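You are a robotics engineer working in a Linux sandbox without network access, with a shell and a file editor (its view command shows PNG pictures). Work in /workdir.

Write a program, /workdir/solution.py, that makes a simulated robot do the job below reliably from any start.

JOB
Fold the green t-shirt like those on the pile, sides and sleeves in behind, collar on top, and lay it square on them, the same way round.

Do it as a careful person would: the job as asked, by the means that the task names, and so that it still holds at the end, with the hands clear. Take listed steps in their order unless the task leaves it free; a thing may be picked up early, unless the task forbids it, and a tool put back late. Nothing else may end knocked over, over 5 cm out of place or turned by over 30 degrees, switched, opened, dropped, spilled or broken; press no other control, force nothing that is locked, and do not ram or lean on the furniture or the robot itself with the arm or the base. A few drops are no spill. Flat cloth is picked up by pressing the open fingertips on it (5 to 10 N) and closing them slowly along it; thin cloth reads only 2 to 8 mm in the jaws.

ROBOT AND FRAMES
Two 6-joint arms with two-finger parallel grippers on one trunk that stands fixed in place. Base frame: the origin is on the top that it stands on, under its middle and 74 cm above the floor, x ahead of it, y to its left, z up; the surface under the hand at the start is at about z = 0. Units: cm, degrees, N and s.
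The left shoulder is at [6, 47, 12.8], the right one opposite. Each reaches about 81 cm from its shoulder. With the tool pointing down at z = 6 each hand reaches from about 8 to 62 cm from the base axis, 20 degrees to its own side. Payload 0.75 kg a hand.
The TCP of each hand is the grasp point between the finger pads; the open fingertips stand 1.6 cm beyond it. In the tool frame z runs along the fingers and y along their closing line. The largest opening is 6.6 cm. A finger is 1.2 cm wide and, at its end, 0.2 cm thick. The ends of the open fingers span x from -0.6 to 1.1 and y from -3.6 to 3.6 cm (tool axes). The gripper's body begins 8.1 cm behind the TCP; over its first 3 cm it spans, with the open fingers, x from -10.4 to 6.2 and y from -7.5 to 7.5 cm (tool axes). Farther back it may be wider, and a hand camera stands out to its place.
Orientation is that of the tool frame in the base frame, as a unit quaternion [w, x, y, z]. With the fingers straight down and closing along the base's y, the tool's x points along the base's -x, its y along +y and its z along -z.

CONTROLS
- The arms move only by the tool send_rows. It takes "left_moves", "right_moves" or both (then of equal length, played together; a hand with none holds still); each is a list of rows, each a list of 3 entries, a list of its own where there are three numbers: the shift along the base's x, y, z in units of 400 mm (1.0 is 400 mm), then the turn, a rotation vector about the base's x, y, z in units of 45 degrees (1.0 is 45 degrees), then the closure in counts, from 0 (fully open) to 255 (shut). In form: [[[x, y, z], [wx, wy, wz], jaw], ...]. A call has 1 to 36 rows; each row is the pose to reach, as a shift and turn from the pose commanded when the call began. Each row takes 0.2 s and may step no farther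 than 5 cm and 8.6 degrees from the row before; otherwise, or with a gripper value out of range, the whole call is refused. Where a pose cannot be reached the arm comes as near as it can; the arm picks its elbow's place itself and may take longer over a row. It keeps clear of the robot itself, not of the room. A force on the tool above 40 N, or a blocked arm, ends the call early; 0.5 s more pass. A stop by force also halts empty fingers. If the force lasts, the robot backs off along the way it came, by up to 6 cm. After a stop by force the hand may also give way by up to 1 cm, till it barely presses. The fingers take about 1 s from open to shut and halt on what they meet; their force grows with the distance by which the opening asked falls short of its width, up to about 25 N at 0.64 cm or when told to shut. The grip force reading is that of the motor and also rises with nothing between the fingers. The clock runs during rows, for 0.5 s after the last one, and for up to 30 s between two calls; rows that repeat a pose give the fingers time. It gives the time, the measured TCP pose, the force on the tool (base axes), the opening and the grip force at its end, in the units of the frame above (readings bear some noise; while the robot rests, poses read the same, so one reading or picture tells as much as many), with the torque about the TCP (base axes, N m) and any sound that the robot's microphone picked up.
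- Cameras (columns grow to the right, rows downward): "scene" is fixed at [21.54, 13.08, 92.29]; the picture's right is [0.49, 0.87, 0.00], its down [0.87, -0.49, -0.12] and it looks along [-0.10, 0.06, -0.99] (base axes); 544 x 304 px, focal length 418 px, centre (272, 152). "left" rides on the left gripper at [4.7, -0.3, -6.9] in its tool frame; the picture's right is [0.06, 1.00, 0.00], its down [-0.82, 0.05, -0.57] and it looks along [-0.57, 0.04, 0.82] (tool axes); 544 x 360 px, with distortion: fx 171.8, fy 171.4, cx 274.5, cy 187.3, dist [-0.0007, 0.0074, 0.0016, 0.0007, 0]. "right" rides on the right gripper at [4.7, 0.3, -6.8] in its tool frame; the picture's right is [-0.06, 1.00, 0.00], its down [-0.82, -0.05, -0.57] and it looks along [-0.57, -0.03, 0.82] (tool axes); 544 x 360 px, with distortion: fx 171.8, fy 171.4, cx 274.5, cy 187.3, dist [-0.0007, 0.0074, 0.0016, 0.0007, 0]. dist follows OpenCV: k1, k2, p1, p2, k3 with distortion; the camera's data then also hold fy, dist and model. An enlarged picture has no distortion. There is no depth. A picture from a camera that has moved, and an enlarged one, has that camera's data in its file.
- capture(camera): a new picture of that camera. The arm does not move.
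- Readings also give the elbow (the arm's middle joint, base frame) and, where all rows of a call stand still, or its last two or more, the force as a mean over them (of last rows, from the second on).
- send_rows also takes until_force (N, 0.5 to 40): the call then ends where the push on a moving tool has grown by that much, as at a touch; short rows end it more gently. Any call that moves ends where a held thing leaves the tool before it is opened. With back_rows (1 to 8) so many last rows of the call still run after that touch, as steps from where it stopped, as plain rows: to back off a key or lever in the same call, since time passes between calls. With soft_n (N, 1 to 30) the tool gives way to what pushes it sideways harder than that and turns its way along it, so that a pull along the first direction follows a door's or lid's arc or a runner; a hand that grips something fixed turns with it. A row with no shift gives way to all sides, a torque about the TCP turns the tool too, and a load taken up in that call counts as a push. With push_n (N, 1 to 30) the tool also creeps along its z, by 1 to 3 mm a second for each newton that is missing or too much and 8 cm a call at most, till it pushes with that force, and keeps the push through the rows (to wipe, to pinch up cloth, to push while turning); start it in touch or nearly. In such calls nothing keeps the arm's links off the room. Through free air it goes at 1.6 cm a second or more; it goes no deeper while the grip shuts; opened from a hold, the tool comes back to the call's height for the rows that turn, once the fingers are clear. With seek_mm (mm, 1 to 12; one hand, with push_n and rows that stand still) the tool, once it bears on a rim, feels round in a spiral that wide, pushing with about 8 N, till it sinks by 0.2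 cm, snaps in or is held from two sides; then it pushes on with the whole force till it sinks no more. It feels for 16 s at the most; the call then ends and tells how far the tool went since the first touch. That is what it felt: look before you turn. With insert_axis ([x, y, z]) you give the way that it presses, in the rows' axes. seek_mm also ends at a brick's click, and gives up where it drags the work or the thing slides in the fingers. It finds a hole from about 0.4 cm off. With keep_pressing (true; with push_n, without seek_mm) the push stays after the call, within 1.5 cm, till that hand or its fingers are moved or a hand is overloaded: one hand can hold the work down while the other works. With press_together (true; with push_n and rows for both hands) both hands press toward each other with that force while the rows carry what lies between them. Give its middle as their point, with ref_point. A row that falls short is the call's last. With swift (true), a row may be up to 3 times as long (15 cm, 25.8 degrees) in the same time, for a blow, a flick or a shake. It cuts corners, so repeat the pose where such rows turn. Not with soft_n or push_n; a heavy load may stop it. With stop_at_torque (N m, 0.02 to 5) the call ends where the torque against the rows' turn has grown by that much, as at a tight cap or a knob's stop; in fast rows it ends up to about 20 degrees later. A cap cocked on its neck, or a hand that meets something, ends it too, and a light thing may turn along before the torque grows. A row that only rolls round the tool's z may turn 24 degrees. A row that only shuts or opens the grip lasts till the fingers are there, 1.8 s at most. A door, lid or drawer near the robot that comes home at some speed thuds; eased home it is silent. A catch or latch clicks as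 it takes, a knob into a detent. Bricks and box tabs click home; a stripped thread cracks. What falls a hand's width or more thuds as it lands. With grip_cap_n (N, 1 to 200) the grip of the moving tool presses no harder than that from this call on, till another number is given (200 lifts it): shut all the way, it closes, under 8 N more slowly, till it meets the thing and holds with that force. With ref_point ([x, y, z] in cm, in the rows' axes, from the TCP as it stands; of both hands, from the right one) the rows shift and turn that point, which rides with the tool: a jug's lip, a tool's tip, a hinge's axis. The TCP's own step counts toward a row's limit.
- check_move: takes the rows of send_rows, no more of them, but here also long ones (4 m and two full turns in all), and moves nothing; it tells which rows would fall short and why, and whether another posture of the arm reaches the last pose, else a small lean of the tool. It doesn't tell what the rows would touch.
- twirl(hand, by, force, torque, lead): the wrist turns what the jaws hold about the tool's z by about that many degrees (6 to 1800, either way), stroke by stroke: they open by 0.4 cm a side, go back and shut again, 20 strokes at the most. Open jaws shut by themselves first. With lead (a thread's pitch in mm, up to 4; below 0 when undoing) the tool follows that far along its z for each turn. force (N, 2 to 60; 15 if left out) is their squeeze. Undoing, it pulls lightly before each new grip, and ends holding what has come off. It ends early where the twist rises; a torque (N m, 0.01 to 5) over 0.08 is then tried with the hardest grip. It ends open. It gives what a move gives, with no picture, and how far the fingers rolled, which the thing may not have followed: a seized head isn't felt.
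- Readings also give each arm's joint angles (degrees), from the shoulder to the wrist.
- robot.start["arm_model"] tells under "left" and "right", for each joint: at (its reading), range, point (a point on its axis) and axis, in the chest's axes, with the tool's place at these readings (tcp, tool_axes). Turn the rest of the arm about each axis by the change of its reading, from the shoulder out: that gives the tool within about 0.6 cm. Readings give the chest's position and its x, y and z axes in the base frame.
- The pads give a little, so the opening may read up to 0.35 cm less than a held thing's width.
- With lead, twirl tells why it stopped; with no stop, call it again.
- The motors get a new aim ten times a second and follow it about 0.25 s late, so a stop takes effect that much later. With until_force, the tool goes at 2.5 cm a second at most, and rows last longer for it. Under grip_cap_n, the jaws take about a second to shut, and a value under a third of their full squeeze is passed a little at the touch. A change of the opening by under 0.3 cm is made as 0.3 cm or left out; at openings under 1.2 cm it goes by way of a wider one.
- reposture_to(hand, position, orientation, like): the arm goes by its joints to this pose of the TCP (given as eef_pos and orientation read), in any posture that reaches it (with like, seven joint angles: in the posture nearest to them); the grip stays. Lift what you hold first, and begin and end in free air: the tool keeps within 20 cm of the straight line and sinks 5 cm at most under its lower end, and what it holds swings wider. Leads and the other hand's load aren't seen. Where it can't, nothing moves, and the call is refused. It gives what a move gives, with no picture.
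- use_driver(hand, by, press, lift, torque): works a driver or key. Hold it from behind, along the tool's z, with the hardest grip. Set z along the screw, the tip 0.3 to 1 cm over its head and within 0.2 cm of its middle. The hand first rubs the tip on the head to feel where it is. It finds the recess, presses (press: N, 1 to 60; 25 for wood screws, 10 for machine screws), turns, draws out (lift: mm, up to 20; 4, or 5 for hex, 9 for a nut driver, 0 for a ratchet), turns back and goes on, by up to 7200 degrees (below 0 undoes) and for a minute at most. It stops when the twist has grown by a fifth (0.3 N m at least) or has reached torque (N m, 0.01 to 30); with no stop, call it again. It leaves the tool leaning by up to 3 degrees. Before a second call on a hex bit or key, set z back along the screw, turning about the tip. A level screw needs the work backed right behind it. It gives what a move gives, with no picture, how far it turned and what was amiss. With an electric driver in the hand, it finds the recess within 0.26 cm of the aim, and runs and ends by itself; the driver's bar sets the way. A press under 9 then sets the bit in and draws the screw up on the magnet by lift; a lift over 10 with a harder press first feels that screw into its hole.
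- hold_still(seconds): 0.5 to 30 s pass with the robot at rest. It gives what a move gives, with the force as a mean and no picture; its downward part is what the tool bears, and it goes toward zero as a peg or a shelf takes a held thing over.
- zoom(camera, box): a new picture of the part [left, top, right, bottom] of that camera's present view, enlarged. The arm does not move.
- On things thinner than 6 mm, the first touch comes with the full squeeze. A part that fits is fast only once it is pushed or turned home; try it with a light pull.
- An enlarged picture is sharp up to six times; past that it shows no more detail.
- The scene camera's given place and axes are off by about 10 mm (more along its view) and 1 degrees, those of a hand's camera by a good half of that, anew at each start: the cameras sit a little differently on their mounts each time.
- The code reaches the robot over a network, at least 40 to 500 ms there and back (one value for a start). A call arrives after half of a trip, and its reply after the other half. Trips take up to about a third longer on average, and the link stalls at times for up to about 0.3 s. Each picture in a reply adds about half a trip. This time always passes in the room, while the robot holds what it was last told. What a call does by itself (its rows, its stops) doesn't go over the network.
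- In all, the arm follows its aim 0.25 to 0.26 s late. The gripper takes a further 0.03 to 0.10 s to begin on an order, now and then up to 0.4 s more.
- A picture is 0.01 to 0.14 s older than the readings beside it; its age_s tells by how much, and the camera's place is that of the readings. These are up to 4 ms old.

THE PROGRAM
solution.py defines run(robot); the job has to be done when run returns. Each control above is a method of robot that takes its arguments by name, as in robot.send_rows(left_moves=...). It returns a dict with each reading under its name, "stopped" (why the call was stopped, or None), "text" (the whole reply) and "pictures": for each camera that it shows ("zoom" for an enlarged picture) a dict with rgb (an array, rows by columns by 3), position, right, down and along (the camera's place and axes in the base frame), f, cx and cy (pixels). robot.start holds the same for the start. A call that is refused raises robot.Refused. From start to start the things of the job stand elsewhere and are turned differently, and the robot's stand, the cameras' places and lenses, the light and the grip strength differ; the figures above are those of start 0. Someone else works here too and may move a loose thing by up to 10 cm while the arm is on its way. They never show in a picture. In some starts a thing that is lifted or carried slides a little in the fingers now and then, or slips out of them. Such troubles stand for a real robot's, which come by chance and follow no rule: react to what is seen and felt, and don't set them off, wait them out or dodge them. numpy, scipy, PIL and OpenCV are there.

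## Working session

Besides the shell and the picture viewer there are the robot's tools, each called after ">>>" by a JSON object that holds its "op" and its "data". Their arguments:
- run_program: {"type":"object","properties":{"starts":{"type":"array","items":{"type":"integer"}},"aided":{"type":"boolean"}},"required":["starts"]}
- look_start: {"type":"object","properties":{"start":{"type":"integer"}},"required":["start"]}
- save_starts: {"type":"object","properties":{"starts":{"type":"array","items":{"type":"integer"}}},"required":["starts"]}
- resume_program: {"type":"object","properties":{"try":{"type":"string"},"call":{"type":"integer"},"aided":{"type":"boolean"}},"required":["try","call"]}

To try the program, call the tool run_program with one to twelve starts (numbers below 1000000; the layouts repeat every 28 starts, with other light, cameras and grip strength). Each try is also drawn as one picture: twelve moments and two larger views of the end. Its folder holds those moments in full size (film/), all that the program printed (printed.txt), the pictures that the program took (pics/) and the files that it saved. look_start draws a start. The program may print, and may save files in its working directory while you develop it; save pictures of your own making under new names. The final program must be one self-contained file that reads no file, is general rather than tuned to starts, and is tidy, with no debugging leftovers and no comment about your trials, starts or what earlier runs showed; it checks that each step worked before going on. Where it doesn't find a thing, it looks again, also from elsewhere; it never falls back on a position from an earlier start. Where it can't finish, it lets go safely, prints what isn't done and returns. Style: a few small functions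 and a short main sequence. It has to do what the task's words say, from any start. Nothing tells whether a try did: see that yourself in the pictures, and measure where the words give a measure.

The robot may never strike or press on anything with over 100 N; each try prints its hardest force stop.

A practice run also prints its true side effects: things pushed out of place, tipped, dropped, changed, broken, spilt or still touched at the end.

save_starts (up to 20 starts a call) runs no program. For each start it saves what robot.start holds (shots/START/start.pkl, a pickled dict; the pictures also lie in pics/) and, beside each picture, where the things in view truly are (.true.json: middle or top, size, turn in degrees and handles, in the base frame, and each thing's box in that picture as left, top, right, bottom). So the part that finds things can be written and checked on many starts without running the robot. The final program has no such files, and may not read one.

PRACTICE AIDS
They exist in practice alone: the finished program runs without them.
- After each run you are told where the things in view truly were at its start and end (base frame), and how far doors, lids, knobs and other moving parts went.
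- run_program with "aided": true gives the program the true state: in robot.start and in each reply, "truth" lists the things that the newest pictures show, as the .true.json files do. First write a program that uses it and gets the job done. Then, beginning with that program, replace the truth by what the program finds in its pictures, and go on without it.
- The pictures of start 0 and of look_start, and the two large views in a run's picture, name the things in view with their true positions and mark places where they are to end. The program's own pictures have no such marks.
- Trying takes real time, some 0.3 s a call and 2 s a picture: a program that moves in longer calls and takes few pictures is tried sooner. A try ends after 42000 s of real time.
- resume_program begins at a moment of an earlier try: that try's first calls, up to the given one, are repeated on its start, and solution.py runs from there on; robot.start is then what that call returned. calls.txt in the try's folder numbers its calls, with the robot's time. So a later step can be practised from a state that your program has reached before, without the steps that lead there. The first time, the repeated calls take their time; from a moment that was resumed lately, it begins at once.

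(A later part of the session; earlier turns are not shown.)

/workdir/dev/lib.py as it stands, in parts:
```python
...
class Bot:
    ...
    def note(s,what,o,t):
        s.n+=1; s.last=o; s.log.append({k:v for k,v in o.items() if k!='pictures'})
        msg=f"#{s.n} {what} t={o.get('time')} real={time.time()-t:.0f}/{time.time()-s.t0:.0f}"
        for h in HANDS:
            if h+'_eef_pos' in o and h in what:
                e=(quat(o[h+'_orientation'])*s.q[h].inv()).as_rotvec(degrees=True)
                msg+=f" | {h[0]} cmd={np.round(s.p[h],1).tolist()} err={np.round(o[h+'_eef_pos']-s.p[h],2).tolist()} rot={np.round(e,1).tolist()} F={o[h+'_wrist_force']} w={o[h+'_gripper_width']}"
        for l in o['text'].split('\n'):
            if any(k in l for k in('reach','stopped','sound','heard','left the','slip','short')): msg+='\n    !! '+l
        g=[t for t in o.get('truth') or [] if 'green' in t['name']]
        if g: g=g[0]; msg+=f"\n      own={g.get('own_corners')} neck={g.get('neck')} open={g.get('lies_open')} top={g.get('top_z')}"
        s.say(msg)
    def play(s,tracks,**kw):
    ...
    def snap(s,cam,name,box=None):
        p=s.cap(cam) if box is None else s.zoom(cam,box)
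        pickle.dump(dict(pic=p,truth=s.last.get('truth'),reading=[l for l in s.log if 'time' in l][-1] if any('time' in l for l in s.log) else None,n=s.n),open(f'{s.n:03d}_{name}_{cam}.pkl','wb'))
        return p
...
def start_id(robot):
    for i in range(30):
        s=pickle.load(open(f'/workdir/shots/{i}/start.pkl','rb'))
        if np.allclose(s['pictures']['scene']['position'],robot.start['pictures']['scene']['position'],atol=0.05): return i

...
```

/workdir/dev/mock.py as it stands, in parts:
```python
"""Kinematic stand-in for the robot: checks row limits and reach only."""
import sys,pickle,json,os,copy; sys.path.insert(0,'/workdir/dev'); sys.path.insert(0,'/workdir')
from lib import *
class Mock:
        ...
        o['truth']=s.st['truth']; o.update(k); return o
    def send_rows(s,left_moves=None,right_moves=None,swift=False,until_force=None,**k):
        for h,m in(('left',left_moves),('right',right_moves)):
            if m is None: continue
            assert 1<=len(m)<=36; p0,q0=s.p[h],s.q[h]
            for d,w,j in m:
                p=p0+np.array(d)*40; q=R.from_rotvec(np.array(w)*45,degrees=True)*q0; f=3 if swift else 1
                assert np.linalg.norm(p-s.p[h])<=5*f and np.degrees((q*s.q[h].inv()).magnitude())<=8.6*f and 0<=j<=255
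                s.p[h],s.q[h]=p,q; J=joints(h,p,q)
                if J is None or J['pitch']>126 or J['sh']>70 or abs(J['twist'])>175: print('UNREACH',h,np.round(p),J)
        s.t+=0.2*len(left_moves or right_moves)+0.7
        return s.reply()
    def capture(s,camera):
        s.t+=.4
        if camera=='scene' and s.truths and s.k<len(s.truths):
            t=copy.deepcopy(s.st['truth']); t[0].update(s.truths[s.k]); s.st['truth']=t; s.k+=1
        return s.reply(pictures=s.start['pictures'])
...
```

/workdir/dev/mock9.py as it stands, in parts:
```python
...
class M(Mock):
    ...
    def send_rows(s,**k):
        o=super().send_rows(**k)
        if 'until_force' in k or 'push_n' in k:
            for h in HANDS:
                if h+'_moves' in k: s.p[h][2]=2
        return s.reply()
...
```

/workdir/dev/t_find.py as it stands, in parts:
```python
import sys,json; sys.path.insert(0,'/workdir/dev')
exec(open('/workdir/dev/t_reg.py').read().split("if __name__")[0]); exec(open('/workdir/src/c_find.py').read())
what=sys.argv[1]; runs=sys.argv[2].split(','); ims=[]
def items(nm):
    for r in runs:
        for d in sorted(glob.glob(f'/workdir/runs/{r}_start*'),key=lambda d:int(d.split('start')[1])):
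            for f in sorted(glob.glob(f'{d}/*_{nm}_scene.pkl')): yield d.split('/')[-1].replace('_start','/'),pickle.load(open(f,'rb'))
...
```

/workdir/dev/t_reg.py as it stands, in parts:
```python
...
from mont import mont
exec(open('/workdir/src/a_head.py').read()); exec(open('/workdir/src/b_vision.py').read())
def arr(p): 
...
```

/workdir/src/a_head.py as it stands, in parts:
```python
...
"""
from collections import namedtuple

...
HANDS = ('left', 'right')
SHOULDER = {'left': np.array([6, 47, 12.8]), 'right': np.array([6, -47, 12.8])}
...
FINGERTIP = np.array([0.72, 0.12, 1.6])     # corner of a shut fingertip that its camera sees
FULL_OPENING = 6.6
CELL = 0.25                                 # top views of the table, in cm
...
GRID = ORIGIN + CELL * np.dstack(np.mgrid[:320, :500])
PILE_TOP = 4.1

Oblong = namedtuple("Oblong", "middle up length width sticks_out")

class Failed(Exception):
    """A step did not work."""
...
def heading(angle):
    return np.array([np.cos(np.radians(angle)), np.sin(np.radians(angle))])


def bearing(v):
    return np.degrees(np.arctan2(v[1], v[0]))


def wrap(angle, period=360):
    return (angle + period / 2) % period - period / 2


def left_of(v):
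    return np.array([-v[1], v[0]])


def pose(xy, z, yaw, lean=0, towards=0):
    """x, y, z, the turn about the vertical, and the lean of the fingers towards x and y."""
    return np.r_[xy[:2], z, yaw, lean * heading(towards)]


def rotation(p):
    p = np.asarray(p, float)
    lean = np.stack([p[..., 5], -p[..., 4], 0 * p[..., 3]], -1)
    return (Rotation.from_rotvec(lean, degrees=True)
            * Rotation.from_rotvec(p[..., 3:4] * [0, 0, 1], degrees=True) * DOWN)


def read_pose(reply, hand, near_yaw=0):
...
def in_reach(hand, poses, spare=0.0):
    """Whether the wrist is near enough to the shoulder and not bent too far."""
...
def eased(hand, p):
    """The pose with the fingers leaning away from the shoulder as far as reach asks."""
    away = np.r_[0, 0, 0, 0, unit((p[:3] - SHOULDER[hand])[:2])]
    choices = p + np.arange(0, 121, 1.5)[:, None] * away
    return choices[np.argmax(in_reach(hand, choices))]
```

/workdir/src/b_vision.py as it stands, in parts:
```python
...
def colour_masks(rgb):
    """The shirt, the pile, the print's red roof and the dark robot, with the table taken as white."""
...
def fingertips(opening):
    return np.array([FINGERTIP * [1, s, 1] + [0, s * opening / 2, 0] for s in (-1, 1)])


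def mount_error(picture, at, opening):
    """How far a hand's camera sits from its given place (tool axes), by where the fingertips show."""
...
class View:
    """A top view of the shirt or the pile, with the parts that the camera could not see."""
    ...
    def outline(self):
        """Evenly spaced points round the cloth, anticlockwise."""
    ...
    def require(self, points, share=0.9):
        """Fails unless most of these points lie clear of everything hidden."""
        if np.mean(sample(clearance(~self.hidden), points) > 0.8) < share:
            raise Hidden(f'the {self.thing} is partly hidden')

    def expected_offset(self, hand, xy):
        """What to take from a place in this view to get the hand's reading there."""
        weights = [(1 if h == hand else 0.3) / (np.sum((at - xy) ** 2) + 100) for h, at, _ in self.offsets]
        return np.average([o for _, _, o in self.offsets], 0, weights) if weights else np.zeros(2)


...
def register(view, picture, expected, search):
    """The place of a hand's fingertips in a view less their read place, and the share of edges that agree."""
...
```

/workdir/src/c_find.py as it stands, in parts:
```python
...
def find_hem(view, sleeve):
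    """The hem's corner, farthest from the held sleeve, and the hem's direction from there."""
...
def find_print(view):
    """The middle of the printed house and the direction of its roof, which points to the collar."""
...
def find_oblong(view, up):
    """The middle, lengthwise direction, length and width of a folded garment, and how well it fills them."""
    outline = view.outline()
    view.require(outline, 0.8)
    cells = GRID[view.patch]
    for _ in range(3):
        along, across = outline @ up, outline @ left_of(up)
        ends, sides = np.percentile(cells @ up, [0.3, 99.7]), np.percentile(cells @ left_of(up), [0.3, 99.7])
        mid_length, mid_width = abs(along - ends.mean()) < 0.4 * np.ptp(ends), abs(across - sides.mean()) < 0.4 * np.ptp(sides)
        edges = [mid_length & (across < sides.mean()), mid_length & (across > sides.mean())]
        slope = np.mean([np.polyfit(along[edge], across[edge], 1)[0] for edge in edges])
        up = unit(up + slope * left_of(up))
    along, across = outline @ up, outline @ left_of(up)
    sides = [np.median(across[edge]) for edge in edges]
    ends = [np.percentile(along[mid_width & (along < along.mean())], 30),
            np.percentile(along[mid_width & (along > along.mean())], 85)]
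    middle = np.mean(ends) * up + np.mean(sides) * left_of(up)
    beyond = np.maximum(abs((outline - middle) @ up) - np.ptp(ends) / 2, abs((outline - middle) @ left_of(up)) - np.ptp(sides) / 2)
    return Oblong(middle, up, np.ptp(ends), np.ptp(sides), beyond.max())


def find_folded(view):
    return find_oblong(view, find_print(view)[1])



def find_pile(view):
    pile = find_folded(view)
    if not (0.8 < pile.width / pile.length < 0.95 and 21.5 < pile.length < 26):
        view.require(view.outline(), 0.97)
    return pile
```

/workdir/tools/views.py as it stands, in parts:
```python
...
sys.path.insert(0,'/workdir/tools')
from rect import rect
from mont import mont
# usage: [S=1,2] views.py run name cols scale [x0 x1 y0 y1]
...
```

View /workdir/view/a.png

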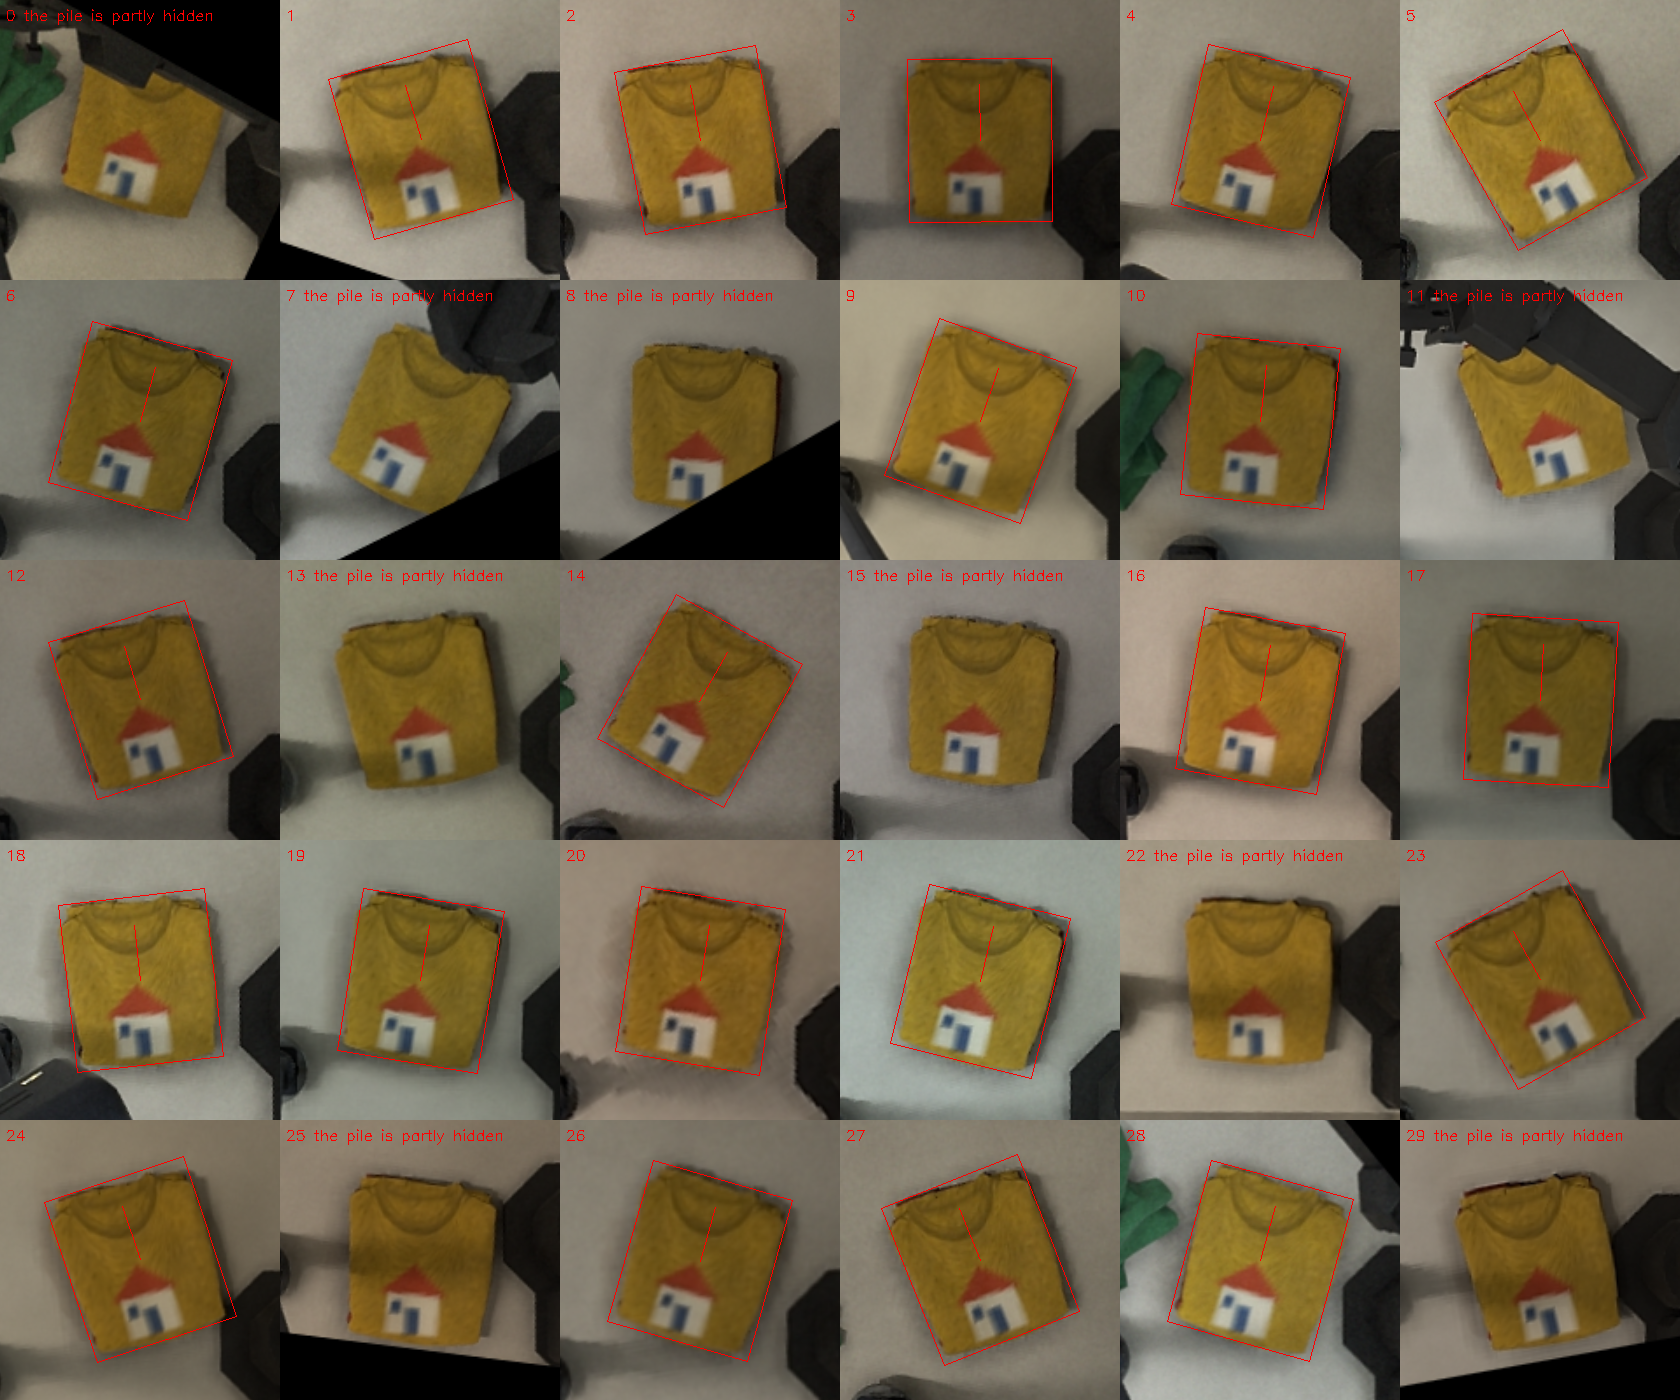

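View /workdir/view/b.png

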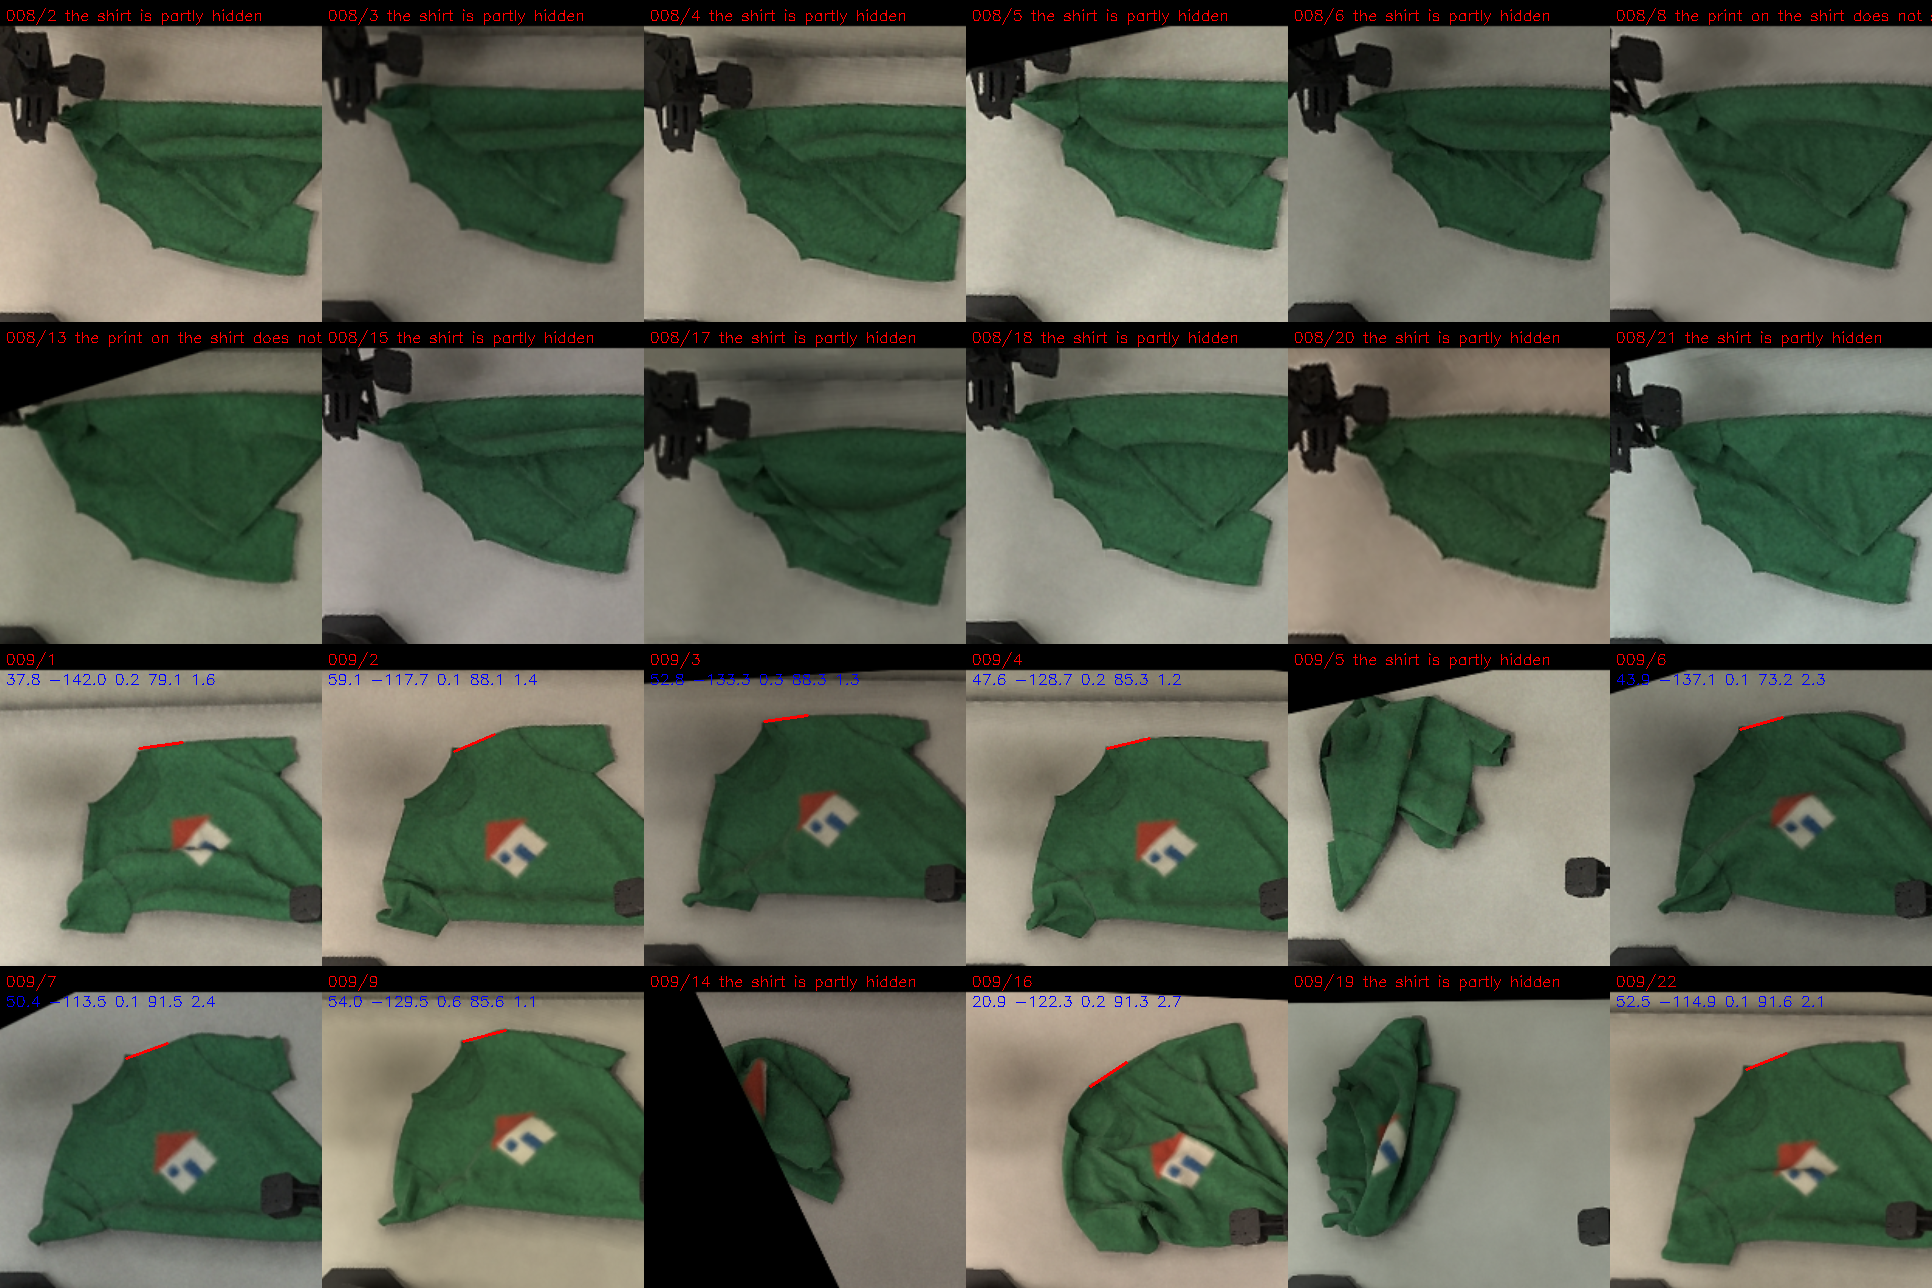

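```bash
cd /workdir; python3 - <<'E'
s=open('src/c_find.py').read()
s=s.replace("    view.require(outline, 0.8)\n    cells","    cells")
a=s.index("def find_folded")
s=s[:a]+'''def find_folded(view):
    view.require(view.outline())
    return find_oblong(view, find_print(view)[1])


def find_pile(view):
    """The pile; a dark edge may be its shadow, so that only matters where its shape is odd."""
    pile = find_oblong(view, find_print(view)[1])
    filled = view.patch.sum() * CELL ** 2 / (pile.length * pile.width)
    if filled < 0.93 or abs(pile.width / pile.length - 0.875) > 0.04:
        view.require(view.outline())
    return pile
'''
open('src/c_find.py','w').write(s)
h=open('src/a_head.py').read().replace("from collections import namedtuple","import re\nfrom collections import namedtuple")
open('src/a_head.py','w').write(h)
E
python3 dev/t_find.py pile 009 | cut -d' ' -f1 | tr '\n' ' '
cat > src/d_motion.py <<'E'

# ---------------------------------------------------------------- moving

def rows_needed(start, goal, step, turn):
    shift = np.linalg.norm((goal - start)[:, :3], axis=1)
    angle = np.maximum(np.degrees((rotation(goal) * rotation(start).inv()).magnitude()), abs(goal - start)[:, 3])
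    return max(1, int(np.ceil(max(shift.max() / step, angle.max() / turn))))


def tips_at(p):
    """The pose that puts the lowest edge of the fingertips at the place of this one."""
    turn = rotation(p)
    edge = 0.25 - 0.85 * np.clip(turn.apply([1, 0, 0])[2] / 0.1, -1, 1)
    return p - np.r_[turn.apply([edge, 0, FINGERTIP[2]]), 0, 0, 0]


def shifted(p, xy=(0, 0), z=0):
    return p + np.r_[xy, z, 0, 0, 0]


class Arms:
    """Both arms. A leg of a move is a dict with a pose for each moving hand, and maybe step or rows."""

    def __init__(self, robot):
        self.robot, self.reading = robot, robot.start
        self.aim = {hand: read_pose(robot.start, hand) for hand in HANDS}
        self.closure = dict.fromkeys(HANDS, 0)
        self.mount = dict.fromkeys(HANDS)
        self.holding, self.scene_offsets = set(), []

    def at(self, hand):
        return read_pose(self.reading, hand, self.aim[hand][3])

    def opening(self, hand):
        return self.reading[hand + '_gripper_width']

    def plan(self, legs, swift=False):
        hands, pace = [h for h in HANDS if any(h in leg for leg in legs)], 3 if swift else 1
        track = [np.array([self.aim[h] for h in hands])]
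        goal = track[0]
        for leg in legs:
            start, goal = goal, np.array([leg.get(h, p) for h, p in zip(hands, goal)])
            count = max(leg.get('rows', 1), rows_needed(start, goal, leg.get('step', 4.8 * pace), 7.8 * pace))
            for row in np.linspace(start, goal, count + 1)[1:]:
                row = np.array([eased(h, p) for h, p in zip(hands, row)])
                track += list(np.linspace(track[-1], row, rows_needed(track[-1], row, 4.9 * pace, 8.4 * pace) + 1)[1:])
        return [dict(zip(hands, row)) for row in track[1:]]

    def moves(self, rows):
        return {h + '_moves': [[((row[h] - self.aim[h])[:3] / 40).tolist(),
                                ((rotation(row[h]) * rotation(self.aim[h]).inv()).as_rotvec(degrees=True) / 45).tolist(),
                                self.closure[h]] for row in rows] for h in rows[0]}

    def can(self, *legs):
        """Whether the arms reach these legs and keep clear of the robot."""
        rows = self.plan(legs, swift=True)
        return 'fall short' not in self.robot.check_move(**self.moves(rows[-36:]))['text']

    def move(self, *legs, trust=0.6, swift=False):
        """Plays the legs. The soft arms trail; trust is the share of that which later moves make up for."""
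        rows = self.plan(legs, swift)
        for _ in range(8 + len(rows) // 36):
            self.reading = self.robot.send_rows(**self.moves(rows[:36]), swift=swift)
            short = re.search(r'as far as the arm can: row (\d+)', self.reading['text'])
            done = int(short[1]) if short else 36
            self.aim.update(rows[:done][-1])
            share = 1 if short or self.reading['stopped'] else trust * (done >= len(rows))
            self.aim.update({h: self.aim[h] + share * (self.at(h) - self.aim[h]) for h in rows[0]})
            lost = {h for h in self.holding if self.opening(h) < 0.05}
            self.holding -= lost
            if lost or self.reading['stopped']:
                raise Failed('the cloth slipped from the fingers' if lost else self.reading['stopped'])
            if done >= len(rows):
                return
            rows = self.plan(rows[done:], swift)
        raise Failed('the arms do not get there')

    def set_jaws(self, hands, opening, now=True):
        """Opens or shuts the fingers, at once or during the next move."""
        self.holding -= set(hands)
        self.closure.update(dict.fromkeys(hands, round(255 * (1 - opening / FULL_OPENING))))
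        if now:
            self.move({h: self.aim[h] for h in hands}, trust=0)

    def picture(self, camera):
        picture = dict(self.robot.capture(camera=camera)['pictures'][camera])
        picture.update(colour_masks(picture['rgb']))
        if camera in HANDS:
            at, opening = self.at(camera), self.opening(camera)
            if self.mount[camera] is None and opening > 4:
                self.mount[camera] = mount_error(picture, at, opening)
            if self.mount[camera] is not None:
                picture['position'] = picture['position'] + rotation(at).apply(self.mount[camera])
            picture['tips'] = at[:3] + rotation(at).apply(fingertips(opening))
        return picture


def park(arms, *hands):
    """Takes open hands up and out of the scene camera's way."""
    arms.set_jaws(hands, FULL_OPENING, now=False)
    up = {h: shifted(arms.aim[h], (max(0, 20 - arms.aim[h][0]) / 2, 0), max(0, 20 - arms.aim[h][2])) for h in hands}
    arms.move(up, {h: PARK[h] for h in hands})


def overlook(hand, spot):
    """A pose from which the hand's camera sees a spot from high up."""
    x, side = np.clip(spot[0] - 2, 14, 38), np.sign(SHOULDER[hand][1])
    nearest = SHOULDER[hand][1] - side * np.sqrt(36 ** 2 - (x - SHOULDER[hand][0]) ** 2)
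    return pose((x, side * max(side * spot[1], side * nearest)), 40, 0)


def survey(arms, find, hand, spot, thing='shirt', z=0.5):
    """A view and what is found in it: the scene camera's or, where that is blocked, a hand's."""
    view = View(arms.picture('scene'), thing, z, arms.scene_offsets)
    for aside in ((0, 0), (-9, 0), (8, 0), None):
        try:
            return view, find(view)
        except Hidden:
            if aside is None:
                raise
        arms.set_jaws([hand], FULL_OPENING, now=False)
        arms.move({hand: shifted(arms.aim[hand], z=max(0, 20 - arms.aim[hand][2]))},
                  {hand: overlook(hand, np.add(spot, aside))})
        view = View(arms.picture(hand), thing, z)


def line_up(arms, view, poses, heights=(7, 3)):
    """Hovers over poses given in a view, and returns them as the hands have to read them."""
    offsets = {h: view.expected_offset(h, p[:2]) for h, p in poses.items()}
    search = 7 if view.offsets else 11
    for height in heights:
        over = {h: shifted(p, -offsets[h], height) for h, p in poses.items()}
        far = any(np.linalg.norm((arms.aim[h] - over[h])[:2]) > 12 for h in poses)
        arms.move(*[{h: shifted(p, z=8) for h, p in over.items()}] * far, over)
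        for hand in poses:
            offsets[hand], agreement = register(view, arms.picture(hand), offsets[hand], search)
            say('REG', hand, height, offsets[hand].round(1), round(agreement, 2)) #DBG
        search = 3
    view.offsets += [(h, p[:2], offsets[h]) for h, p in poses.items()]
    return {h: shifted(p, -offsets[h]) for h, p in poses.items()}


def grip_poses(hand, xy, yaw, lean):
    """Poses with both fingertips on the table at xy, those nearest to the wanted yaw and lean first."""
    options = [(turn, tilt) for turn in range(-45, 46, 15) for tilt in range(-36, 37, 6)]
    for turn, tilt in sorted(options, key=lambda o: 1.6 * abs(o[0]) + abs(o[1] - lean)):
        p = tips_at(pose(xy, 0, yaw + turn, tilt, yaw + turn))
        if in_reach(hand, np.array([shifted(p, z=-1), shifted(p, z=5)]), spare=1).all():
            yield p


def choose(arms, options, height=8):
    """For each hand the first of its poses that it can come down to, next to the hand before it."""
    chosen = {}
    for hand, poses in options.items():
        for p in poses:
            trial = {**chosen, hand: p}
            if arms.can({h: shifted(q, z=height) for h, q in trial.items()}, trial):
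                chosen = trial
                break
        else:
            raise Failed(f'the {hand} hand cannot get there')
    return chosen


def pinch(arms, view, grips, opening, thickness, depth=2.0):
    """Picks the cloth up at places in a view; grips gives each hand's place, yaw and lean."""
    poses = choose(arms, {h: grip_poses(h, xy - view.expected_offset(h, xy), *rest) for h, (xy, *rest) in grips.items()})
    arms.set_jaws(grips, opening, now=False)
    poses = line_up(arms, view, {h: shifted(p, view.expected_offset(h, grips[h][0])) for h, p in poses.items()})
    arms.move({h: shifted(p, z=1.5) for h, p in poses.items()},
              {'step': 2, **{h: shifted(p, z=-depth) for h, p in poses.items()}}, trust=0)
    arms.set_jaws(grips, 0)
    say('GRASP', {h: (p.round(1).tolist(), arms.opening(h)) for h, p in poses.items()}) #DBG
    if min(map(arms.opening, grips)) < thickness:
        return None
    arms.holding |= set(grips)
    return poses


def release(arms, hands, opening=FULL_OPENING):
    """Opens the fingers and draws them up out of the cloth."""
    arms.set_jaws(hands, opening)
    arms.move({h: shifted(arms.aim[h], -4 * rotation(arms.aim[h]).apply([0, 0, 1])[:2], 8) for h in hands})
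E
cat > src/e_steps.py <<'E'

# ---------------------------------------------------------------- the steps

def both(x, z, y, span, lean=0, **options):
    """A leg that holds the cloth between the hands, which lean away from their shoulders."""
    leg = dict(options)
    for hand, side in zip(HANDS, (1, -1)):
        xy = np.array([x, y + side * span / 2])
        leg[hand] = pose(xy, z, -90 * side, lean, bearing(xy - SHOULDER[hand][:2]))
    return leg


def take_sleeve(arms):
    """The left hand takes the sleeve that sticks out of the heap."""
    for _ in range(4):
        view, (tip, out) = survey(arms, find_tip, 'left', (16, 14), z=1.5)
        if pinch(arms, view, {'left': (tip - 2.5 * out, bearing(-out), 0)}, FULL_OPENING, 0.15):
            return
        release(arms, ['left'])
        park(arms, 'left')
    raise Failed('the sleeve could not be picked up')


def lay_in_line(arms, attempt):
    """Hangs the shirt from the left hand and draws it out along the table."""
    top = pose((35, -6), 61, -60)
    if attempt:
        arms.move({'left': pose((36, 30), 42, -90)}, {'left': pose((30, 14), 62, -90)})
        arms.move(*[{'left': pose((30, 14 + 12 * (k % 2)), 62 - 10 * (k % 2), -90)} for k in range(1, 7)], swift=True)
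        way = []
    else:
        way = [shifted(arms.aim['left'], (4, 0), 16), pose((24, 10), 40, -40)]
    legs = [{'left': p} for p in way + [top]] + [{'rows': 3}]
    arms.move(*legs, *[{'left': pose(p, p[2], yaw)} for *p, yaw in
                       ((36, 8, 51, -70), (37, 28, 39, -80), (38, 47, 22, -90), (38, 59, 5, -90))])


def take_hem(arms):
    """The right hand takes the hem near the corner that hangs lowest from the held sleeve."""
    for attempt in range(5):
        lay_in_line(arms, attempt)
        for _ in range(2):
            try:
                view, (corner, along) = survey(arms, lambda v: find_hem(v, arms.at('left')[:2]), 'right', (34, 10))
            except Failed as trouble:
                print(trouble)
                break
            spot = corner + HEM_FLAP * along - 1.7 * left_of(along)
            if pinch(arms, view, {'right': (spot, bearing(along) - 90, 0)}, NARROW, 0.2):
                return
            release(arms, ['right'])
            park(arms, 'right')
    raise Failed('the hem could not be picked up')


def spread(arms):
    """Hangs the shirt between sleeve and hem, draws it flat and lets go of the sleeve."""
    arms.move(both(40, 18, 26, DIAGONAL - 2), both(51, 36, 14, DIAGONAL, 35), {'rows': 2},
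              both(42, 27, 13, DIAGONAL, 10), both(30, 16, 10, DIAGONAL),
              {'left': pose((14, 32), 4, -90), 'right': pose((14, 32 - DIAGONAL), 9.5, 90)})
    release(arms, ['left'])
    arms.move({'left': pose((24, 40), 20, -90)}, {'left': PARK['left']})


def take_shoulder(arms):
    for _ in range(3):
        view, (neck, along) = survey(arms, find_shoulder, 'left', (36, 22))
        spot = neck + SHOULDER_FLAP * along - 1.5 * left_of(along)
        if pinch(arms, view, {'left': (spot, wrap(bearing(along) + 45) - 135, 0)}, NARROW, 0.2):
            return
        release(arms, ['left'])
        park(arms, 'left')
    raise Failed('the shoulder could not be picked up')


def fold_sides(arms, hem_y):
    """Hangs the shirt by one fold line and lays it down in an S, so that both sides lie behind."""
    y, near = hem_y + 1.7 + SIDE / 2, 17
    arms.move(both(36, 24, y, SIDE - 3), both(47, 45, y, SIDE, 20), {'rows': 3}, trust=0)
    snap(arms, 'scene', 'sidehang') #DBG
    arms.move(both(47, 35, y, SIDE, 20), both(27, 30.5, y, SIDE), both(21, WIDTH + 3.5, y, SIDE, step=3),
              both(near, WIDTH + 2.2, y, SIDE, step=3), both(near + 0.5 * WIDTH, 0.6 * WIDTH + 2, y, SIDE, step=3),
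              both(near + 0.85 * WIDTH, 0.25 * WIDTH + 2.4, y, SIDE, step=3),
              both(near + WIDTH, 3, y, SIDE, step=2), trust=0)
    release(arms, HANDS, NARROW)
    park(arms, *HANDS)


def release_poses(hand, xy, yaw):
    """Poses with the fingertips just over the pile, leaning ever more to keep clear of the robot."""
    leans = ((20, -90), (35, -120), (45, -140), (55, -150)) if hand == 'left' else ((0, 0), (15, -90), (30, -90))
    for turn in (0, 20, 40, 60):
        for lean, towards in leans:
            yield tips_at(eased(hand, pose(xy, PILE_TOP + 1, yaw + turn, lean, towards)))


def carry_path(start, up, pile):
    """The way of the fold's middle from the strip onto the pile, and the bearing of what trails it."""
    entry, end = pile.middle + 12 * pile.up, pile.middle - FOLD_BACK * pile.up
    t = np.linspace(0, 1, 30)[:, None]
    curve = (start * (1 - t) ** 3 + 3 * t * (1 - t) ** 2 * (start - 14 * up)
             + 3 * t ** 2 * (1 - t) * (entry + 14 * pile.up) + t ** 3 * entry)
    points = np.vstack([start + 10 * up, curve, end])
    way = np.r_[0, np.cumsum(np.linalg.norm(np.diff(points, axis=0), axis=1))] - 10
    gone = np.linspace(0, way[-1], int(way[-1] / 3))
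    here, behind = (np.column_stack([np.interp(s, way, c) for c in points.T]) for s in (gone, gone - 10))
    return here, bearing((behind - here).T), gone


def carry(arms, grips, drops, strip, pile):
    """Lifts the pinched middle of the strip and draws it onto the pile, the hem half rolling under."""
    start = (grips['left'] + grips['right'])[:2] / 2
    span = np.linalg.norm((grips['left'] - grips['right'])[:2])
    path, trail, gone = carry_path(start, strip.up, pile)
    z = np.minimum(np.minimum(CARRY_HEIGHT, CARRY_HEIGHT / 2 + 1.5 * gone), PILE_TOP + 2.6 + 0.62 * (gone[-1] - gone))
    share = np.clip(gone / (gone[-1] - 10), 0, 1)[:, None]
    tracks = {}
    for hand, side in zip(HANDS, (1, -1)):
        plain = np.column_stack([path + side * span / 2 * heading(trail + 90).T, z, np.zeros((len(z), 3))])
        first = (grips[hand] - plain[0]) * [1, 1, 0, 1, 1, 1]
        tracks[hand] = plain + (1 - share) * first + share * (drops[hand] - plain[-1])
    legs = [{'step': 3.5, **{h: tracks[h][k] for h in HANDS}} for k in range(len(z))]
    arms.move(*legs[:len(legs) // 2], trust=0.3); snap(arms, 'scene', 'carry'); legs = legs[len(legs) // 2:] #DBG
    arms.move(*legs)


def lay_on_pile(arms):
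    strip_view, strip = survey(arms, find_folded, 'left', (28, 16), z=1)
    say('STRIP', strip) #DBG
    pile_view, pile = survey(arms, find_pile, 'right', (16, -22), 'pile', PILE_TOP - 0.6)
    say('PILE', pile) #DBG
    half = strip.width / 2 - INSET
    fold = strip.middle + (strip.length / 2 - FOLD_AT) * strip.up
    end = pile.middle - FOLD_BACK * pile.up
    places = {h: (fold + s * half * left_of(strip.up), end + s * half * left_of(pile.up)) for h, s in zip(HANDS, (1, -1))}
    expected = {h: pile_view.expected_offset(h, places[h][1]) for h in HANDS}
    drops = choose(arms, {h: release_poses(h, places[h][1] - expected[h], CROSS[h][0] - 90 + bearing(pile.up)) for h in HANDS})
    say('DROPS', drops) #DBG
    arms.set_jaws(HANDS, CROSS_OPENING, now=False)
    arms.move({'left': pose((24, 0), 24, drops['left'][3]), 'right': pose((24, -32), 24, drops['right'][3])})
    drops = line_up(arms, pile_view, {h: shifted(p, expected[h]) for h, p in drops.items()}, (6, 3))
    arms.move({h: shifted(p, (8, 0), 12) for h, p in drops.items()})
    grips = pinch(arms, strip_view, {h: (places[h][0], CROSS[h][0] + bearing(strip.up) - 90, CROSS[h][1]) for h in HANDS},
                  CROSS_OPENING, 0.1, DEPTH)
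    if not grips:
        raise Failed('the strip could not be picked up')
    snap(arms, 'scene', 'pinched') #DBG
    shift = sum(pile_view.expected_offset(h, end) for h in HANDS) / 2
    carry(arms, grips, drops, strip, pile._replace(middle=pile.middle - shift))
    snap(arms, 'scene', 'placed') #DBG
    arms.set_jaws(HANDS, 3)
    arms.move({h: shifted(arms.aim[h], -SHOVE * pile.up, 0.6) for h in HANDS},
              {h: shifted(arms.aim[h], -SHOVE * pile.up - 4 * rotation(arms.aim[h]).apply([0, 0, 1])[:2], 8) for h in HANDS},
              {h: shifted(arms.aim[h], (12, 0), 15) for h in HANDS},
              {'left': pose((30, 14), 28, -50), 'right': pose((36, -38), 26, 0)})
    park(arms, *HANDS)


def run(robot):
    arms = Arms(robot)
    try:
        park(arms, *HANDS)
        for hand in HANDS:
            arms.picture(hand)
        view, pile = survey(arms, find_pile, 'right', (16, -22), 'pile', PILE_TOP - 0.6)
        park(arms, 'right')
        edge = GRID[view.patch & (GRID[..., 0] > 12), 1].max(initial=-20)
        take_sleeve(arms)
        take_hem(arms)
        spread(arms)
        take_shoulder(arms)
        fold_sides(arms, np.clip(edge + 1.5, -12, -3))
        lay_on_pile(arms)
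        snap(arms, 'scene', 'end') #DBG
    except Failed as trouble:
        say('FAILED', trouble); snap(arms, 'scene', 'failed') #DBG
        print('Not done:', trouble)
E
python3 - <<'E'
h=open('/workdir/src/a_head.py').read()
h=h.replace('''Oblong = namedtuple''','''NARROW = 4.4                                # opening that gathers a small pleat
HEM_FLAP, SHOULDER_FLAP = 6.8, 5.8          # where the side fold leaves the hem's corner and the neck
DIAGONAL, SIDE = 48, 41                     # spans of the hands, from the hem to the sleeve and to the shoulder
WIDTH, FOLD_AT = 21, 24                     # cloth between the side folds, and above the cross fold
FOLD_BACK = 9.8                             # the fingertips end this far behind the pile's middle
CROSS = {'left': (-15, 30), 'right': (45, 30)}
CROSS_OPENING, INSET, DEPTH, CARRY_HEIGHT, SHOVE = 4.4, 2.8, 2.0, 15, 0
PARK = {'left': np.array([30, 52, 24, -50, 0, 0.]), 'right': np.array([40, -47, 20, 0, 0, 0.])}

Oblong = namedtuple''')
open('/workdir/src/a_head.py','w').write(h)
E
```

```text
1 2 3 4 5 6 7 9 10 12 13 14 15 16 17 18 19 20 21 22 23 24 25 26 27 28 29 
```

```bash
cd /workdir; python3 - <<'E'
s=open('src/e_steps.py').read()
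s=s.replace('''    drops = choose(arms, {h: release_poses(h, places[h][1] - expected[h], CROSS[h][0] - 90 + bearing(pile.up)) for h in HANDS})
    say('DROPS', drops) #DBG
    arms.set_jaws(HANDS, CROSS_OPENING, now=False)
    arms.move({'left': pose((24, 0), 24, drops['left'][3]), 'right': pose((24, -32), 24, drops['right'][3])})
''','''    yaw = {h: CROSS[h][0] - 90 + bearing(pile.up) for h in HANDS}
    arms.set_jaws(HANDS, CROSS_OPENING, now=False)
    arms.move({'left': pose((26, -2), 22, yaw['left']), 'right': pose((28, -32), 22, yaw['right'])})
    drops = choose(arms, {h: release_poses(h, places[h][1] - expected[h], yaw[h]) for h in HANDS})
    say('DROPS', {h: p.round().tolist() for h, p in drops.items()}) #DBG
''').replace('''    arms.move(*legs)


def lay_on''','''    arms.move(*legs)
    arms.move(drops)


def lay_on''')
open('src/e_steps.py','w').write(s)
E
cat > src/z_dbg.py <<'E'

# ---------------------------------------------------------------- development only
import os, pickle, time
exec(open('/workdir/src/variants.py').read()) if False else None
def say(*a):
    with open('log.txt', 'a') as f: print(*a, file=f)
def snap(arms, camera, name):
    arms.robot.label = name; arms.robot.capture(camera=camera)
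class Logged:
    def __init__(s, robot):
        s.r, s.start, s.Refused, s.n, s.t0, s.label, s.arms = robot, robot.start, robot.Refused, 0, time.time(), None, None
        s.reading = {k: v for k, v in robot.start.items() if k != 'pictures'}
    def note(s, what, o, t):
        s.n += 1; msg = f"#{s.n} {what} t={o.get('time')} real={time.time()-t:.0f}/{time.time()-s.t0:.0f}"
        if 'rows' in what:
            s.reading = {k: v for k, v in o.items() if k != 'pictures'}
            for h in s.last:
                at = read_pose(o, h, s.last[h][3])
                msg += f" | {h[0]} {s.last[h].round(1).tolist()} err={(at-s.last[h]).round(1).tolist()} F={o[h+'_wrist_force']} w={o[h+'_gripper_width']}"
        for l in o['text'].split('\n'):
            if any(k in l for k in ('out of reach', 'stopped', 'sound', 'heard', 'left the', 'slip', 'short', 'leant')): msg += '\n    !! ' + l
        g = [x for x in o.get('truth') or [] if 'green' in x['name']]
        if g and 'rows' in what: g = g[0]; msg += f"\n      own={g.get('own_corners')} neck={g.get('neck')}"
        say(msg); return o
    def send_rows(s, **k):
        t = time.time(); n = len(k.get('left_moves') or k['right_moves']); return s.note(f'{stage()} rows={n}', s.r.send_rows(**k), t)
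    def check_move(s, **k):
        t = time.time(); return s.note('check', s.r.check_move(**k), t)
    def capture(s, camera):
        t = time.time(); o = s.note('cap ' + camera, s.r.capture(camera=camera), t)
        name = s.label or stage(); s.label = None
        pickle.dump(dict(pic=o['pictures'][camera], truth=o.get('truth'), reading=s.reading, n=s.n), open(f'{s.n:03d}_{name}_{camera}.pkl', 'wb'))
        return o
    def __getattr__(s, k): return getattr(s.r, k)
def stage():
    import sys
    f = sys._getframe(); names = []
    while f: names.append(f.f_code.co_name); f = f.f_back
    names = [n for n in names if n not in ('stage', 'send_rows', 'capture', 'move', 'picture', 'run', '_run', '<module>', 'set_jaws') and n in globals()]
    return '.'.join(names[::-1][-2:]).replace('_', '') or 'run'
_moves = Arms.moves
def _logged_moves(self, rows):
    self.robot.last = rows[-1]; return _moves(self, rows)
Arms.moves = _logged_moves
def start_id(robot):
    for i in range(30):
        s = pickle.load(open(f'/workdir/shots/{i}/start.pkl', 'rb'))
        if np.allclose(s['pictures']['scene']['position'], robot.start['pictures']['scene']['position'], atol=0.05): return i
_run = run
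def run(robot):
    sid = int(os.getcwd().split('start')[-1]) if 'start' in os.getcwd() else start_id(robot)
    v = VARIANTS.get(sid, {}); globals().update(v); say('START', sid, v)
    try: _run(Logged(robot))
    except Exception:
        import traceback; say(traceback.format_exc()); raise
E
sed -i '/exec(open/d' src/z_dbg.py
cat > src/y_variants.py <<'E'

ALONG = dict(CROSS={'left': (-15, 30), 'right': (45, 30)}, INSET=2.8)
ACROSS = dict(CROSS={'left': (90, -18), 'right': (90, 30)}, INSET=2.2)
VARIANTS = {
    1: dict(ALONG, CARRY_HEIGHT=11, SIDE=41),
    2: dict(ALONG, CARRY_HEIGHT=22, SIDE=43, DEPTH=2.8),
    3: dict(ACROSS, CARRY_HEIGHT=11, SIDE=43),
    4: dict(ACROSS, CARRY_HEIGHT=22, SIDE=41, INSET=1.2),
    5: dict(ALONG, CARRY_HEIGHT=15, SIDE=42, SHOVE=2),
    6: dict(ACROSS, CARRY_HEIGHT=15, SIDE=42, INSET=1.2, DEPTH=2.8),
    7: dict(ALONG, CARRY_HEIGHT=15, SIDE=43, CROSS_OPENING=6.6, INSET=3.3),
    9: dict(ACROSS, CARRY_HEIGHT=15, SIDE=41, CROSS_OPENING=6.6, INSET=2.3),
    13: dict(ALONG, CARRY_HEIGHT=22, SIDE=42, INSET=2.0, SHOVE=2),
    15: dict(ACROSS, CARRY_HEIGHT=11, SIDE=42, INSET=1.2),
    20: dict(ALONG, CARRY_HEIGHT=11, SIDE=44, DEPTH=2.8, INSET=2.0),
    22: dict(ACROSS, CARRY_HEIGHT=22, SIDE=44, DEPTH=2.8),
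}
E
cat > build.sh <<'E'
#!/bin/bash
# ./build.sh dev | final
cd /workdir
if [ "$1" = final ]; then cat src/[a-e]_*.py | grep -v '#DBG' > ${2:-solution.py}; else cat src/[a-z]_*.py > ${2:-solution.py}; fi
python3 -m py_compile ${2:-solution.py} && wc -l ${2:-solution.py}
E
chmod +x build.sh
cat > dev/dry.py <<'E'
"""Dry run of the dev build against a kinematic stand-in."""
import sys,os,pickle,glob,json; sys.path.insert(0,'/workdir/dev')
import lib, numpy as np
from mock import Mock
os.makedirs('/tmp/dry',exist_ok=True); os.chdir('/tmp/dry'); os.system('rm -f *')
G={'__name__':'sol'}; exec(open('/tmp/dev_build.py').read(),G)
def arr(p): return {k:(np.array(v,float) if k in('position','right','down','along') else v) for k,v in p.items()}
class M(Mock):
    def __init__(s,i,rec):
        super().__init__(i); s.rec=rec; s.w={h:6.6 for h in lib.HANDS}; s.i=i
    def reply(s,**k):
        o=super().reply(**k); o['stopped']=None
        for h in lib.HANDS: o[h+'_gripper_width']=s.w[h]
        return o
    def send_rows(s,**k):
        for h in lib.HANDS:
            if k.get(h+'_moves'): s.w[h]=max(0.7,6.6*(1-k[h+'_moves'][-1][2]/255))
        json.dumps(k); return super().send_rows(**k)
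    def check_move(s,**k): json.dumps(k); return s.reply()
    def capture(s,camera):
        s.t+=.4; f=sys._getframe(); names=[]; thing=None
        while f: names.append(f.f_code.co_name); thing=thing or f.f_locals.get('thing'); f=f.f_back
        p=s.start['pictures'][camera]
        for fn,nm in(('take_hem','line'),('take_shoulder','diag'),('lay_on_pile','strip')):
            if camera=='scene' and fn in names and thing=='shirt': p=pickle.load(open(glob.glob(f'/workdir/runs/{s.rec}/*_{nm}_scene.pkl')[0],'rb'))['pic']
        return s.reply(pictures={camera:arr(p)})
G['register']=lambda view,picture,expected,search:(np.zeros(2),1.0)
for i in map(int,sys.argv[1].split(',')):
    m=M(i,'009_start2'); G['run'](m); print(i,'sim time',round(m.t))
E
./build.sh dev /tmp/dev_build.py && python3 dev/dry.py 2,3,5,22 2>&1 | tail -30; grep -v own= /tmp/dry/log.txt | head -80 | cut -c1-220
```

```text
814 /tmp/dev_build.py
    m=M(i,'009_start2'); G['run'](m); print(i,'sim time',round(m.t))
                         ~~~~~~~~^^^
  File "<string>", line 812, in run
  File "<string>", line 734, in run
  File "<string>", line 581, in take_sleeve
  File "<string>", line 550, in pinch
  File "<string>", line 516, in line_up
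  File "<string>", line 471, in picture
  File "<string>", line 149, in mount_error
    return _quantile_unchecked(
        a, q, axis, out, overwrite_input, method, keepdims, weights)
    return _ureduce(a,
                    func=_quantile_ureduce_func,
    ...<5 lines>...
                    overwrite_input=overwrite_input,
                    method=method)
    r = func(a, **kwargs)
    result = _quantile(arr,
                       quantiles=q,
    ...<2 lines>...
                       out=out,
                       weights=wgt)
    slices_having_nans = np.isnan(arr[-1, ...])
                                  ~~~^^^^^^^^^
IndexError: index -1 is out of bounds for axis 0 with size 0
START 2 {'CROSS': {'left': (-15, 30), 'right': (45, 30)}, 'INSET': 2.8, 'CARRY_HEIGHT': 22, 'SIDE': 43, 'DEPTH': 2.8}
#1 park rows=8 t=2.3 real=0/0 | l [30.0, 52.0, 24.0, -50.0, 0.0, 0.0] err=[0.0, 0.0, 0.0, 0.0, -0.0, 0.0] F=[0.6, -0.4, -0.1] w=6.6 | r [40.0, -47.0, 20.0, 0.0, 0.0, 0.0] err=[0.0, 0.0, 0.0, 0.0, -0.0, -0.0] F=[-0.7, -0.
#2 cap left t=2.7 real=0/0
#3 cap right t=3.1 real=0/0
#4 cap scene t=3.5 real=0/0
#5 park rows=2 t=4.6 real=0/0 | r [40.0, -47.0, 20.0, 0.0, 0.0, 0.0] err=[0.0, 0.0, 0.0, 0.0, -0.0, -0.0] F=[-0.7, -0.6, -0.3] w=6.6
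#6 cap scene t=5.0 real=0/0
#7 check t=5.0 real=0/0
#8 pinch.lineup rows=12 t=8.1 real=0/0 | l [2.4, 16.7, 8.6, 1.9, 0.0, 0.0] err=[0.0, 0.0, 0.0, 0.0, -0.0, 0.0] F=[0.6, -0.4, -0.1] w=6.6
#9 cap left t=8.5 real=0/0
Traceback (most recent call last):
  File "<string>", line 812, in run
  File "<string>", line 734, in run
  File "<string>", line 581, in take_sleeve
  File "<string>", line 550, in pinch
  File "<string>", line 516, in line_up
  File "<string>", line 471, in picture
  File "<string>", line 149, in mount_error
IndexError: index -1 is out of bounds for axis 0 with size 0
```

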